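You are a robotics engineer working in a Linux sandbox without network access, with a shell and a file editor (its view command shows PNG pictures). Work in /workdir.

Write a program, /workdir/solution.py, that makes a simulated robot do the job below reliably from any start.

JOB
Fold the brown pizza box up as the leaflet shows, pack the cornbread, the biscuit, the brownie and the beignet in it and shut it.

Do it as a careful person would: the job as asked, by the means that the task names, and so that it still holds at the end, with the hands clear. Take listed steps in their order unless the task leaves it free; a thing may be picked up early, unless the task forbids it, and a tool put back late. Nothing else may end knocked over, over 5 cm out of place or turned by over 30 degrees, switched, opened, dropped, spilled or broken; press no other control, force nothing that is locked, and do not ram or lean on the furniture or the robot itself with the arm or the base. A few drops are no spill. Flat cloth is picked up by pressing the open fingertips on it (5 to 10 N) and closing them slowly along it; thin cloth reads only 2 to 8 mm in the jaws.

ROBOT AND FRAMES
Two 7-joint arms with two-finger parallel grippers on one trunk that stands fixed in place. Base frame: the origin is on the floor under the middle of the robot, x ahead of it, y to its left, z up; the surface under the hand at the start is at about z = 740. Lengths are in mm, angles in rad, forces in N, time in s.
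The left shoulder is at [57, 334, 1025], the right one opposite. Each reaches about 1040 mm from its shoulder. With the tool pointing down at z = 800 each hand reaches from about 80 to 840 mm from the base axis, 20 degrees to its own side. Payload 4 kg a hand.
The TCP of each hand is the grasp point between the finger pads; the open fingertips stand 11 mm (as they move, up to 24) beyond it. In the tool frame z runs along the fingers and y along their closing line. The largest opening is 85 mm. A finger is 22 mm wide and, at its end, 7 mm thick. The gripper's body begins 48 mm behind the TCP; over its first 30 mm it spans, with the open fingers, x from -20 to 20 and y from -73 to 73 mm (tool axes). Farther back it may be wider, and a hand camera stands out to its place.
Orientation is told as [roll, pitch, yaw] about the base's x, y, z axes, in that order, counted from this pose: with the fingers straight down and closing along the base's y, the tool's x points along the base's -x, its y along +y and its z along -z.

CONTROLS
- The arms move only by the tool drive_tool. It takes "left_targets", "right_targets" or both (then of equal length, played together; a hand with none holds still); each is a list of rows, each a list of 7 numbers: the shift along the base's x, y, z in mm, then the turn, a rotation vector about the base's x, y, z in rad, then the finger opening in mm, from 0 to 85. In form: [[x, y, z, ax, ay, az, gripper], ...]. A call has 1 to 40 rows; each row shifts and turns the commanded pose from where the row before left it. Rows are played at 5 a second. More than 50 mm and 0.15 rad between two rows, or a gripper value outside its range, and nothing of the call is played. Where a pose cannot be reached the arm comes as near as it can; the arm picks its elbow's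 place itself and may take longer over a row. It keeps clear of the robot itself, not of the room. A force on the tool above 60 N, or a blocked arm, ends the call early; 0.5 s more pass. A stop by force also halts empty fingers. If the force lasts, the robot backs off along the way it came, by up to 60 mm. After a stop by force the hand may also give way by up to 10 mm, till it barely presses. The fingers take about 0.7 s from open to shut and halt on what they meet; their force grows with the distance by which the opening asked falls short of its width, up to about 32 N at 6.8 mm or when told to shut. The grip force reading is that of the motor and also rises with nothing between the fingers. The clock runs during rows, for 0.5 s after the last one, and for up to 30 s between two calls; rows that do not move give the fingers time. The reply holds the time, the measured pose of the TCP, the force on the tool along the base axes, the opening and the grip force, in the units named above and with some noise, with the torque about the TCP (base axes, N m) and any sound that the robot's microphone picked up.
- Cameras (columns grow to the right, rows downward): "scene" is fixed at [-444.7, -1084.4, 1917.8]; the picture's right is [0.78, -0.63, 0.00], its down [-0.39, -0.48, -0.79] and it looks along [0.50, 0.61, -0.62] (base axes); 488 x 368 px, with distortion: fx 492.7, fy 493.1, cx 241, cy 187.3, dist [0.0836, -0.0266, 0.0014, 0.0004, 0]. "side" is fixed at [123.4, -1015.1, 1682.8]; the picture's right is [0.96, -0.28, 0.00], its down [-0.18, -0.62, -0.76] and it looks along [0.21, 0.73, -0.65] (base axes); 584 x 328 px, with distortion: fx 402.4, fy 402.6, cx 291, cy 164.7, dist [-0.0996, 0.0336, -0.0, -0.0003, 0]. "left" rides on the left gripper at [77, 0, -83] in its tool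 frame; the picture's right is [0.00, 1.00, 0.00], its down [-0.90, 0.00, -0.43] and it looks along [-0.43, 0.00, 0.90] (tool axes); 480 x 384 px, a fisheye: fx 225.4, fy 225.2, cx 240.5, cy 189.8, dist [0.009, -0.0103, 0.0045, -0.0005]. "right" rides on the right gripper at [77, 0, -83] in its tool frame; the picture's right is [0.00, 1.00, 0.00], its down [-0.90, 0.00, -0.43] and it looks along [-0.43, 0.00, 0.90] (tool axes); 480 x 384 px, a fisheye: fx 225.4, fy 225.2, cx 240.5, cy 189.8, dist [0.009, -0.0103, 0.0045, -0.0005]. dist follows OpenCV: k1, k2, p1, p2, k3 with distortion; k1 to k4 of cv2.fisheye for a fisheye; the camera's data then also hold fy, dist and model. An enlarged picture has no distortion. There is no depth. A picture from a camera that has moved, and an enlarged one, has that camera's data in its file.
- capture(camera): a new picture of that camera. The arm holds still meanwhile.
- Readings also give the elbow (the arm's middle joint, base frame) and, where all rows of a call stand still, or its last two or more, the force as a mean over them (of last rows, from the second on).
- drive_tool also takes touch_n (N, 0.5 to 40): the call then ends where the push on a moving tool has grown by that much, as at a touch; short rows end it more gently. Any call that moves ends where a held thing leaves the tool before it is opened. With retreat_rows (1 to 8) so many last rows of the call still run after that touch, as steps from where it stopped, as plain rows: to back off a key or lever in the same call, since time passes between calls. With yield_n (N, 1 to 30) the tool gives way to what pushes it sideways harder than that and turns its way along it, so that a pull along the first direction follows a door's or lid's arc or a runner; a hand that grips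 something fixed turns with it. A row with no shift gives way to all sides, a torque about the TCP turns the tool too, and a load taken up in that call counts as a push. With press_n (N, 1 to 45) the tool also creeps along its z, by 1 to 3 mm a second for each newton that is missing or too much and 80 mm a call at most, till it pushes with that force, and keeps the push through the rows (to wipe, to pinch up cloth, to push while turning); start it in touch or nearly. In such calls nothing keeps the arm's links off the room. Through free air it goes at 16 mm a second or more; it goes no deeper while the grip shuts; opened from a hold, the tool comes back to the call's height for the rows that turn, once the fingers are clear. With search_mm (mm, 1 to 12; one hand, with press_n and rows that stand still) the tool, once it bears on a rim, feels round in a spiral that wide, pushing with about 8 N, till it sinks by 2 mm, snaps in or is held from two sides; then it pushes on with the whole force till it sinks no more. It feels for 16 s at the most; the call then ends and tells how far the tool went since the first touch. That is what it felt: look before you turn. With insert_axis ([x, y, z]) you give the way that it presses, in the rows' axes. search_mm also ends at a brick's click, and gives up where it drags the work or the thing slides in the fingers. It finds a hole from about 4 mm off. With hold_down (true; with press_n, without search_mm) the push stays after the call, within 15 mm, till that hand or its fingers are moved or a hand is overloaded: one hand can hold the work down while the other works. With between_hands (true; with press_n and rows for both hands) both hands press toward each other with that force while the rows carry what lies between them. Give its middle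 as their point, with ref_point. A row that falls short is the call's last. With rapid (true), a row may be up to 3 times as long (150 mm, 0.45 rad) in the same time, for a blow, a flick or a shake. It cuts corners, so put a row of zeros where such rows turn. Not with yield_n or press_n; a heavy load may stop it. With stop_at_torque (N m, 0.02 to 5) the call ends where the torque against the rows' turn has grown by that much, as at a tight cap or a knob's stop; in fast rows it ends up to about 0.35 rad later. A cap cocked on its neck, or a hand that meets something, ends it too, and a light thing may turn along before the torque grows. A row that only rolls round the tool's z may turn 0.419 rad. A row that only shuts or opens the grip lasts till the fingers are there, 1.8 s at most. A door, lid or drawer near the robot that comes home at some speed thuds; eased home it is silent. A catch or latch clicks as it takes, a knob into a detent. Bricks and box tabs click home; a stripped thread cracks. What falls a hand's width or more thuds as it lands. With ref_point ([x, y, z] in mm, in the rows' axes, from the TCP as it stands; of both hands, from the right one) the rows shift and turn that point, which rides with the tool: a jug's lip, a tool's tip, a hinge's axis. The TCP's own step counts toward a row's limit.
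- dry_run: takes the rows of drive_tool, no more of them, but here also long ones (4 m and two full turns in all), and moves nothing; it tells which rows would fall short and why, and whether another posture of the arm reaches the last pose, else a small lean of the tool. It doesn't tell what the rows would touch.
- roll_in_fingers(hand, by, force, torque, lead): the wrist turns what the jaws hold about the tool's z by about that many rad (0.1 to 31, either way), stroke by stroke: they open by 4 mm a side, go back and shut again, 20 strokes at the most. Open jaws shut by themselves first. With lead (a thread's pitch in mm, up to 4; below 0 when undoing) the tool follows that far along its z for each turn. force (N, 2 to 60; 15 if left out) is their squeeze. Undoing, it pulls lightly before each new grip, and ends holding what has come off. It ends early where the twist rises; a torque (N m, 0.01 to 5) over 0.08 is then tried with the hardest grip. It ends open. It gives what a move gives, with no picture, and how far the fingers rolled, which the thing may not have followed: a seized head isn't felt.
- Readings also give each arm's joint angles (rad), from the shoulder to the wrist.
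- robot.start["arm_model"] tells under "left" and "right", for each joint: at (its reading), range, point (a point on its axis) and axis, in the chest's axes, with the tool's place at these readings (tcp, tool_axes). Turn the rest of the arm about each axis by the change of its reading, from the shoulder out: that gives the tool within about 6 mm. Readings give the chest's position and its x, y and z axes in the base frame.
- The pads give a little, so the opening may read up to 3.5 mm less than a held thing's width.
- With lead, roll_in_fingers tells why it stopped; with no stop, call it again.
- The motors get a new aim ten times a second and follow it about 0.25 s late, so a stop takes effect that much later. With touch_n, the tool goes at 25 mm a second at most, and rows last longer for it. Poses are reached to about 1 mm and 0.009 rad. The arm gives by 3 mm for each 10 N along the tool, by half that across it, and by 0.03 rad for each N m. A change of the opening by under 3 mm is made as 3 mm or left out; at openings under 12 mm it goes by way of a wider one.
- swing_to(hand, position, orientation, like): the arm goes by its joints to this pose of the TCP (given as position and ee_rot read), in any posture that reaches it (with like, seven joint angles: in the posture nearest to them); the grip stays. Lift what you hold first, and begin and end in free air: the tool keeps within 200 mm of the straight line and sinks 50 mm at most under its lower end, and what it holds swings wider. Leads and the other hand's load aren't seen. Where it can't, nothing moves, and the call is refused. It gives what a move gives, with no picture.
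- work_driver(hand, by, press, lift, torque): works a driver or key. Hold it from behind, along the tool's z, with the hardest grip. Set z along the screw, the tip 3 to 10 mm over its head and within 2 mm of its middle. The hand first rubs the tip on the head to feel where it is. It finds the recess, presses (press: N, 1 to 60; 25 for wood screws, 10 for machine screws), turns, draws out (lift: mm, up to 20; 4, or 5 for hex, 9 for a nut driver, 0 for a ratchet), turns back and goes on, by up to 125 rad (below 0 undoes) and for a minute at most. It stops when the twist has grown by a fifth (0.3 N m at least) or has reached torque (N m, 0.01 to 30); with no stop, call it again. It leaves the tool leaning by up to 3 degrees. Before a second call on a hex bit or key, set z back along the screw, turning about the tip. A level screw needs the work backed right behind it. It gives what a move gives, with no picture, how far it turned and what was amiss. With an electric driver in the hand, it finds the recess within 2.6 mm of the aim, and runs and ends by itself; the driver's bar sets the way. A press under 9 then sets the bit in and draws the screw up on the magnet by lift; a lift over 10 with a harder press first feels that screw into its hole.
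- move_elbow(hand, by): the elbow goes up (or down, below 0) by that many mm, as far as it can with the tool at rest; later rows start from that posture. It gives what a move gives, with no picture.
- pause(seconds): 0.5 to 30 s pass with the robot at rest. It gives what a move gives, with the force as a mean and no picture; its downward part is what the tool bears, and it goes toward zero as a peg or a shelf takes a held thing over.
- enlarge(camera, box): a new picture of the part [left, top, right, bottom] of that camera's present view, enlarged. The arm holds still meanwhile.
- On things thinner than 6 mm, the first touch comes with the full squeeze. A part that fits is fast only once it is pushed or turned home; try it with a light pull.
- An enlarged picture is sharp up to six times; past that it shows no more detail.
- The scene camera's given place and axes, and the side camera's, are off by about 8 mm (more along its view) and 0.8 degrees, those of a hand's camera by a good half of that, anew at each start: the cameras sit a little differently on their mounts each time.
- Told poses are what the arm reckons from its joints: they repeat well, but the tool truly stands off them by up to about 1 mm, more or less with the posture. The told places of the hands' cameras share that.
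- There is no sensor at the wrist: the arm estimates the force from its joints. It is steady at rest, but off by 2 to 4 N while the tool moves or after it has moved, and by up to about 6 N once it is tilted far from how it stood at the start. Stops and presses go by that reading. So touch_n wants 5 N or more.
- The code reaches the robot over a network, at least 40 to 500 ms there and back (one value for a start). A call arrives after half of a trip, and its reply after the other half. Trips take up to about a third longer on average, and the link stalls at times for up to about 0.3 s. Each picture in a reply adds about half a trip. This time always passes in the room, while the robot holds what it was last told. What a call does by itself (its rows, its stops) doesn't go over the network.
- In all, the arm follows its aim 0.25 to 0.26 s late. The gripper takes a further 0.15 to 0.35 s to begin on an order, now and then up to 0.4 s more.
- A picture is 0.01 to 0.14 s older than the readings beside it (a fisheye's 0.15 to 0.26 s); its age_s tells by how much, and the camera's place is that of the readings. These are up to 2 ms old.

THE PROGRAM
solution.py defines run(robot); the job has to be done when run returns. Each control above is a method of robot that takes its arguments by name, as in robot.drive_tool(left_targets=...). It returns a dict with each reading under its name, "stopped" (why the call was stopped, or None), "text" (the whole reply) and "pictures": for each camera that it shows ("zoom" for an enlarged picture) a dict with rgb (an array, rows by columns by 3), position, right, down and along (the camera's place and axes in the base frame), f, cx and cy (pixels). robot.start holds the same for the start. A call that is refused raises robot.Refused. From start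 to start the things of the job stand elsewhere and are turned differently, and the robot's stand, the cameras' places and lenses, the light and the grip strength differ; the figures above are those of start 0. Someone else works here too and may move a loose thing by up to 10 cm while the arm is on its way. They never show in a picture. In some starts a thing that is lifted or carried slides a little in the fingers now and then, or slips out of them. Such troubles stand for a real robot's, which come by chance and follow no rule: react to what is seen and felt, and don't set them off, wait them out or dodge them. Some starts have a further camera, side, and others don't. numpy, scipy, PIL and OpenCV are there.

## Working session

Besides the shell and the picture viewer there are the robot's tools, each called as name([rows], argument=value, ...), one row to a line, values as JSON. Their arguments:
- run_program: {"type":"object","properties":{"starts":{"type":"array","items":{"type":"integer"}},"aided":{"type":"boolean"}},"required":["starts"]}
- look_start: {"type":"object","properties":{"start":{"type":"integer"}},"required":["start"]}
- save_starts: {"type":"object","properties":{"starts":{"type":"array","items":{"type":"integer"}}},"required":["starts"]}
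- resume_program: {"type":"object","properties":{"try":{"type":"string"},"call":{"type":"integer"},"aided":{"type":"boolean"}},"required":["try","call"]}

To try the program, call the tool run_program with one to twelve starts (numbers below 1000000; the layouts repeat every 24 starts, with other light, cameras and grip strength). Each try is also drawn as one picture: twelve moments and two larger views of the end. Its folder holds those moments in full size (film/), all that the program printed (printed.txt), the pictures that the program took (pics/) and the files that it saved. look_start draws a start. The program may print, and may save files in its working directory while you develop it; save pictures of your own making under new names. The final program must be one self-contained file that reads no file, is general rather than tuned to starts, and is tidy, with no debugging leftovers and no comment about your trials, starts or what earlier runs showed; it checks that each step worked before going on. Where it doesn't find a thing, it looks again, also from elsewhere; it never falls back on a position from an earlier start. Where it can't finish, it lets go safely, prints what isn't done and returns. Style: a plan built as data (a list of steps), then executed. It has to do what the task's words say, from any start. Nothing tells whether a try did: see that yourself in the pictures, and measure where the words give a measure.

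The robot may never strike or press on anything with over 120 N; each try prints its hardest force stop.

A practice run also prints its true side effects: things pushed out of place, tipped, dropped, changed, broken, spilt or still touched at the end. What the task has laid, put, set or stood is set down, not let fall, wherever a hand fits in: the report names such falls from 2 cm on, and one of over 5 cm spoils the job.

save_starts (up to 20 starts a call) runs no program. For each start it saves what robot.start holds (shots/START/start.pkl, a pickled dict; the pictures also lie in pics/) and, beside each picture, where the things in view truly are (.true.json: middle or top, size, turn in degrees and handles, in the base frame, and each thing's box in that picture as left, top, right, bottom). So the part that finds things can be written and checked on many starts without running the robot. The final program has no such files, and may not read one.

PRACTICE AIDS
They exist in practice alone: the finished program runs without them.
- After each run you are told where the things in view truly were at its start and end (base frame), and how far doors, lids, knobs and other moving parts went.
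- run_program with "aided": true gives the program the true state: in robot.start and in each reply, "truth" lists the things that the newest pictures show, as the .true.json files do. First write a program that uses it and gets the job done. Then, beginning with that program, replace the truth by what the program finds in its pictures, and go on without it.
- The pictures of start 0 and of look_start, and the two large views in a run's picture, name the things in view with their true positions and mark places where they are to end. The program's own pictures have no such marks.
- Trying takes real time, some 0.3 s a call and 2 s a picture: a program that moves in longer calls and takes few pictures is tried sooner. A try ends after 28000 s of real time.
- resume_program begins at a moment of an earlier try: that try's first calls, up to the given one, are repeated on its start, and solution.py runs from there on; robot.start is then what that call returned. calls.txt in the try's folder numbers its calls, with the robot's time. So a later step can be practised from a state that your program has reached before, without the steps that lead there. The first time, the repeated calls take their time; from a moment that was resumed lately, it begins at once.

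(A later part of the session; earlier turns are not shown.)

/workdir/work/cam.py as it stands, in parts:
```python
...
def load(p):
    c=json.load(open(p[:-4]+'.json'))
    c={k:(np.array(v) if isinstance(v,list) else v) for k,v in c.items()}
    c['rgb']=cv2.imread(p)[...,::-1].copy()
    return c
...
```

View /workdir/work/m.png

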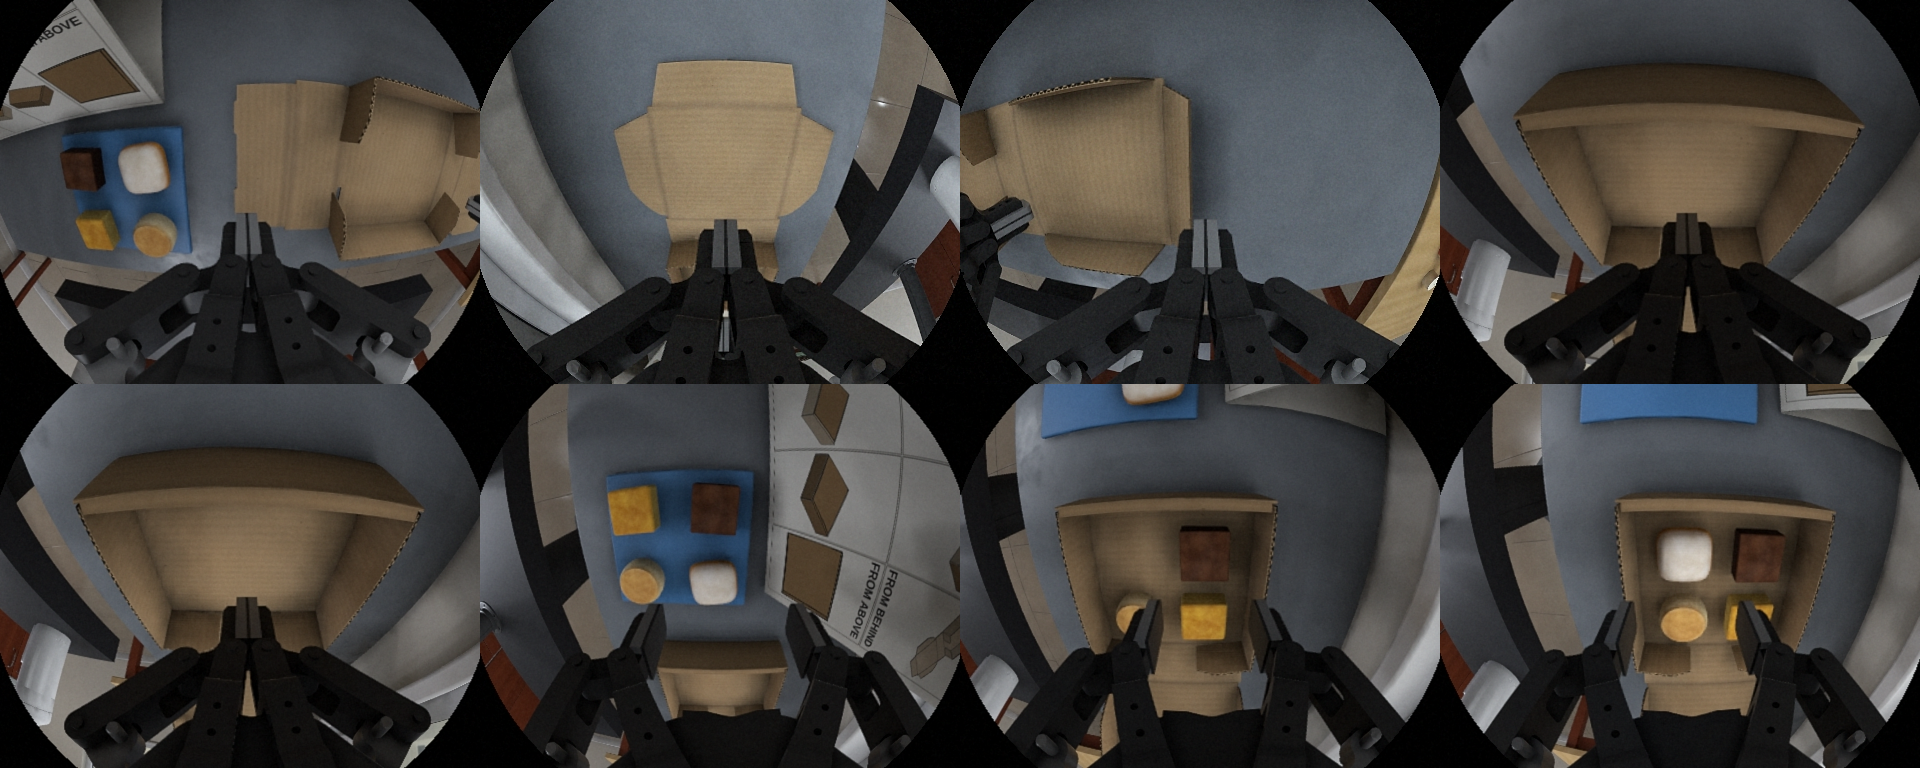

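```bash
cd /workdir
python3 - <<'E'
import pickle,numpy as np,json,glob
np.set_printoptions(precision=2,suppress=True,linewidth=200)
for s in range(24):
    st=pickle.load(open(f'shots/{s}/start.pkl','rb'))
    T={}
    for f in glob.glob(f'shots/{s}/pics/*.true.json'):
        for t in json.load(open(f))['things']: T[t['name']]=t
    print(s,np.array(st['left_joint angles']),np.array(st['right_joint angles']),st['left_ee_rot'],st['right_ee_rot'],T['brown pizza box']['foot_top_z'],st['chest position'])
print(st.keys())
for h in('left','right'):
    m=st['arm_model'][h]; print(h,m if not isinstance(m,dict) else {k:v for k,v in m.items()})
print({k:(v if k!='rgb' else v.shape) for k,v in st['pictures']['left'].items()})
E
grep -h "out of reach" runs/021*/log.txt | head -2; cat runs/022_start9/printed.txt | head -30
```

```text
0 [-0.69  0.44 -1.19  1.49  0.4   1.49  2.64] [ 0.42  0.51 -0.32  1.45  0.16  1.21  2.38] [-0.002, 0.0, -0.002] [0.0, 0.0, 0.0] [740.0, 743.0] [0.1, 0.2, 1024.8]
1 [ 0.22  0.43 -0.51  1.43  0.21  1.34  2.4 ] [-0.47  0.55 -1.19  1.39  0.51  1.53  2.46] [0.0, 0.002, 0.003] [0.0, -0.002, 0.0] [740.0, 743.0] [-0.0, -0.1, 1025.0]
2 [-0.39  0.64 -1.19  1.41  0.59  1.48  2.36] [-0.36  0.6  -0.99  1.57  0.52  1.26  2.43] [0.002, 0.0, 0.002] [0.0, 0.0, 0.0] [740.0, 743.0] [-0.1, 0.1, 1024.7]
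3 [-0.68  0.51 -1.22  1.59  0.48  1.38  2.55] [ 0.07  0.59 -0.6   1.31  0.33  1.33  2.48] [0.0, 0.0, 0.0] [-0.002, -0.002, 0.002] [740.0, 743.0] [-0.0, 0.0, 1024.8]
4 [ 0.06  0.21 -0.4   1.53  0.08  1.41  2.68] [-0.03  0.56 -0.68  1.34  0.35  1.36  2.5 ] [0.0, 0.0, 0.0] [0.0, 0.0, 0.001] [740.0, 743.0] [0.2, 0.1, 1024.6]
5 [ 0.48  0.48  0.97  1.39 -0.39  1.48 -2.67] [ 0.03  0.58 -0.62  1.37  0.34  1.3   2.48] [-0.003, 0.0, 0.003] [0.0, 0.0, 0.0] [740.0, 743.0] [-0.1, -0.0, 1024.8]
6 [-0.07  0.54 -0.7   1.37  0.34  1.36  2.52] [-0.23  0.53 -0.88  1.38  0.41  1.42  2.5 ] [0.0, 0.0, 0.0] [0.0, 0.0, 0.0] [740.0, 743.0] [-0.0, -0.1, 1024.7]
7 [-0.89  0.58 -1.52  1.59  0.58  1.52  2.49] [ 0.68  0.32 -0.1   1.51  0.03  1.32  2.36] [0.0, -0.002, 0.002] [0.0, 0.002, 0.002] [740.0, 743.0] [-0.2, -0.0, 1024.8]
8 [ 0.64  0.59  1.07  1.48 -0.52  1.38 -2.68] [ 0.    0.58 -0.63  1.4   0.34  1.28  2.49] [0.0, 0.0, 0.002] [0.0, 0.0, 0.0] [740.0, 743.0] [0.2, -0.1, 1024.8]
9 [ 0.06  0.21 -0.41  1.52  0.09  1.42  2.68] [-0.19  0.3  -0.8   1.51  0.22  1.42  2.52] [0.002, 0.0, -0.002] [0.0, 0.0, 0.0] [740.0, 743.0] [-0.0, 0.2, 1024.7]
10 [-0.18  0.42 -0.61  1.51  0.24  1.29  2.69] [-0.17  0.52 -0.83  1.32  0.38  1.45  2.52] [0.0, 0.0, 0.0] [0.0, 0.0, 0.0] [740.0, 743.0] [-0.0, -0.1, 1024.8]
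11 [-0.59  0.56 -1.07  1.56  0.51  1.32  2.6 ] [-0.21  0.56 -0.87  1.42  0.43  1.36  2.47] [-0.002, -0.004, 0.001] [0.0, 0.0, 0.0] [740.0, 743.0] [-0.1, -0.0, 1024.7]
12 [-0.04  0.48 -0.5   1.51  0.24  1.21  2.64] [-0.06  0.34 -0.71  1.49  0.22  1.4   2.48] [0.0, -0.002, 0.002] [0.0, -0.002, 0.0] [740.0, 743.0] [-0.1, 0.0, 1024.9]
13 [-0.18  0.44 -0.63  1.52  0.27  1.27  2.66] [-0.42  0.55 -1.12  1.39  0.49  1.5   2.47] [0.0, 0.0, 0.002] [0.002, -0.002, 0.0] [740.0, 743.0] [-0.1, -0.0, 1025.0]
14 [-0.47  0.57 -0.83  1.43  0.42  1.33  2.76] [ 0.1   0.6  -0.62  1.23  0.34  1.41  2.46] [0.0, 0.0, 0.0] [0.0, -0.002, 0.0] [740.0, 743.0] [0.1, 0.1, 1024.7]
15 [ 0.38  0.42 -0.33  1.3   0.13  1.45  2.45] [-0.64  0.68 -1.41  1.58  0.68  1.46  2.33] [0.0, 0.0, 0.002] [0.0, 0.0, 0.0] [740.0, 743.0] [0.0, 0.1, 1024.9]
16 [ 0.43  0.7   1.15  1.31 -0.63  1.51 -2.49] [ 0.07  0.6  -0.62  1.28  0.34  1.36  2.46] [0.0, -0.002, 0.0] [0.0, 0.0, 0.0] [740.0, 743.0] [-0.0, 0.2, 1024.7]
17 [-0.35  0.24 -0.53  1.58  0.12  1.35  2.95] [ 0.1   0.39 -0.61  1.45  0.22  1.37  2.43] [0.0, 0.0, 0.0] [0.0, -0.002, 0.0] [740.0, 743.0] [0.1, -0.1, 1024.9]
18 [-0.49  0.56 -1.21  1.4   0.52  1.53  2.46] [-0.11  0.58 -0.76  1.43  0.41  1.29  2.46] [0.0, 0.0, 0.002] [-0.003, 0.0, 0.002] [740.0, 743.0] [0.2, -0.0, 1025.0]
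19 [-0.13  0.57 -0.78  1.42  0.41  1.32  2.47] [-0.26  0.27 -0.82  1.52  0.19  1.44  2.57] [0.0, 0.0, 0.002] [0.0, -0.002, 0.0] [740.0, 743.0] [0.0, 0.1, 1024.7]
20 [-0.62  0.56 -1.22  1.59  0.53  1.38  2.49] [-0.11  0.57 -0.8   1.32  0.4   1.41  2.47] [0.0, 0.002, 0.0] [0.0, 0.0, 0.002] [740.0, 743.0] [-0.0, -0.1, 1024.7]
21 [-0.53  0.8  -1.21  1.4   0.74  1.44  2.48] [-0.45  0.53 -1.12  1.4   0.47  1.5   2.49] [0.0, 0.0, 0.0] [0.002, 0.0, -0.002] [740.0, 743.0] [0.0, -0.2, 1024.7]
22 [-0.35  0.4  -0.81  1.41  0.29  1.46  2.69] [ 0.04  0.6  -0.68  1.26  0.37  1.4   2.45] [0.0, 0.0, 0.0] [0.002, 0.0, 0.003] [740.0, 743.0] [-0.1, 0.0, 1025.0]
23 [ 0.52  0.26  0.98  1.65 -0.22  1.35 -2.65] [ 0.81  0.35  0.01  1.36 -0.    1.43  2.35] [-0.002, 0.002, 0.0] [-0.002, 0.0, 0.0] [740.0, 743.0] [-0.2, -0.0, 1024.8]
dict_keys(['stopped', 'text', 'time', 'left_position', 'left_ee_rot', 'left_ft_force', 'left_wrist_torque', 'left_gripper_width', 'left_grasp_force', 'left_joint angles', 'left_elbow', 'right_position', 'right_ee_rot', 'right_ft_force', 'right_wrist_torque', 'right_gripper_width', 'right_grasp_force', 'right_joint angles', 'right_elbow', 'chest position', 'chest axes', 'pictures', 'arm_model'])
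left {'at': [0.51924, 0.25988, 0.97756, 1.65335, -0.22166, 1.34774, -2.64871], 'range': [[-3.05433, 3.05433], [-2.19911, 2.19911], [-3.05433, 3.05433], [0.03491, 2.53073], [-3.05433, 3.05433], [-2.04204, 2.04204], [-3.05433, 3.05433]], 'point': [[60.0, 330.0, -128.4], [62.7, 334.7, 0.0], [112.8, 313.4, 203.3], [162.4, 280.9, 405.3], [344.1, 371.3, 357.5], [435.2, 420.0, 333.8], [435.1, 419.5, 166.4]], 'axis': [[0.0, 0.0, -1.0], [0.4962, 0.8682, 0.0], [0.2232, -0.1275, 0.9664], [-0.4183, 0.8829, 0.2131], [0.859, 0.4608, -0.2229], [-0.473, 0.8811, -0.0012], [-0.0009, -0.0019, -1.0]], 'slides': [False, False, False, False, False, False, False], 'tcp': [435.0, 419.3, 24.3], 'tool_axes': [[-1.0, 0.0002, 0.0009], [0.0002, 1.0, -0.0019], [-0.0009, -0.0019, -1.0]]}
right {'at': [0.80896, 0.34889, 0.01449, 1.36537, -0.00384, 1.42768, 2.3466], 'range': [[-3.05433, 3.05433], [-2.19911, 2.19911], [-3.05433, 3.05433], [0.03491, 2.53073], [-3.05433, 3.05433], [-2.04204, 2.04204], [-3.05433, 3.05433]], 'point': [[60.0, -330.0, -128.4], [63.9, -333.7, 0.0], [118.1, -286.1, 197.7], [163.2, -229.6, 395.4], [303.2, -77.9, 365.5], [376.5, -3.0, 350.4], [376.5, -3.1, 182.9]], 'axis': [[0.0, 0.0, 1.0], [-0.7235, 0.6903, 0.0], [-0.236, -0.2473, -0.9398], [-0.714, 0.7001, -0.005], [-0.6934, -0.7062, 0.143], [-0.7136, 0.7005, -0.0012], [-0.0006, 0.0011, 1.0]], 'slides': [False, False, False, False, False, False, False], 'tcp': [376.6, -3.2, 40.9], 'tool_axes': [[-1.0, 0.0004, -0.0006], [0.0004, 1.0, -0.0011], [0.0006, -0.0011, -1.0]]}
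{'position': array([ 358.6,  420.1, 1133.2]), 'right': array([ 0.,  1., -0.]), 'down': array([0.9 , 0.  , 0.43]), 'along': array([ 0.43, -0.  , -0.9 ]), 'f': 225.4, 'cx': 240.5, 'cy': 189.8, 'fy': 225.2, 'dist': array([ 0.01, -0.01,  0.  , -0.  ]), 'model': 'fisheye', 'age_s': 0.153, 'rgb': (384, 480, 3)}
rel t290 l[-135.3,-229.1,33.8] F[1,2,0] w0 e[12,1,33] | RLW21 box(478,-94,742,179.0,0) left hand out of reach, approached as far as the arm can: row 4 (row 4: the arm would meet the other arm; short by 8.0 mm and 0.0 rad)
```

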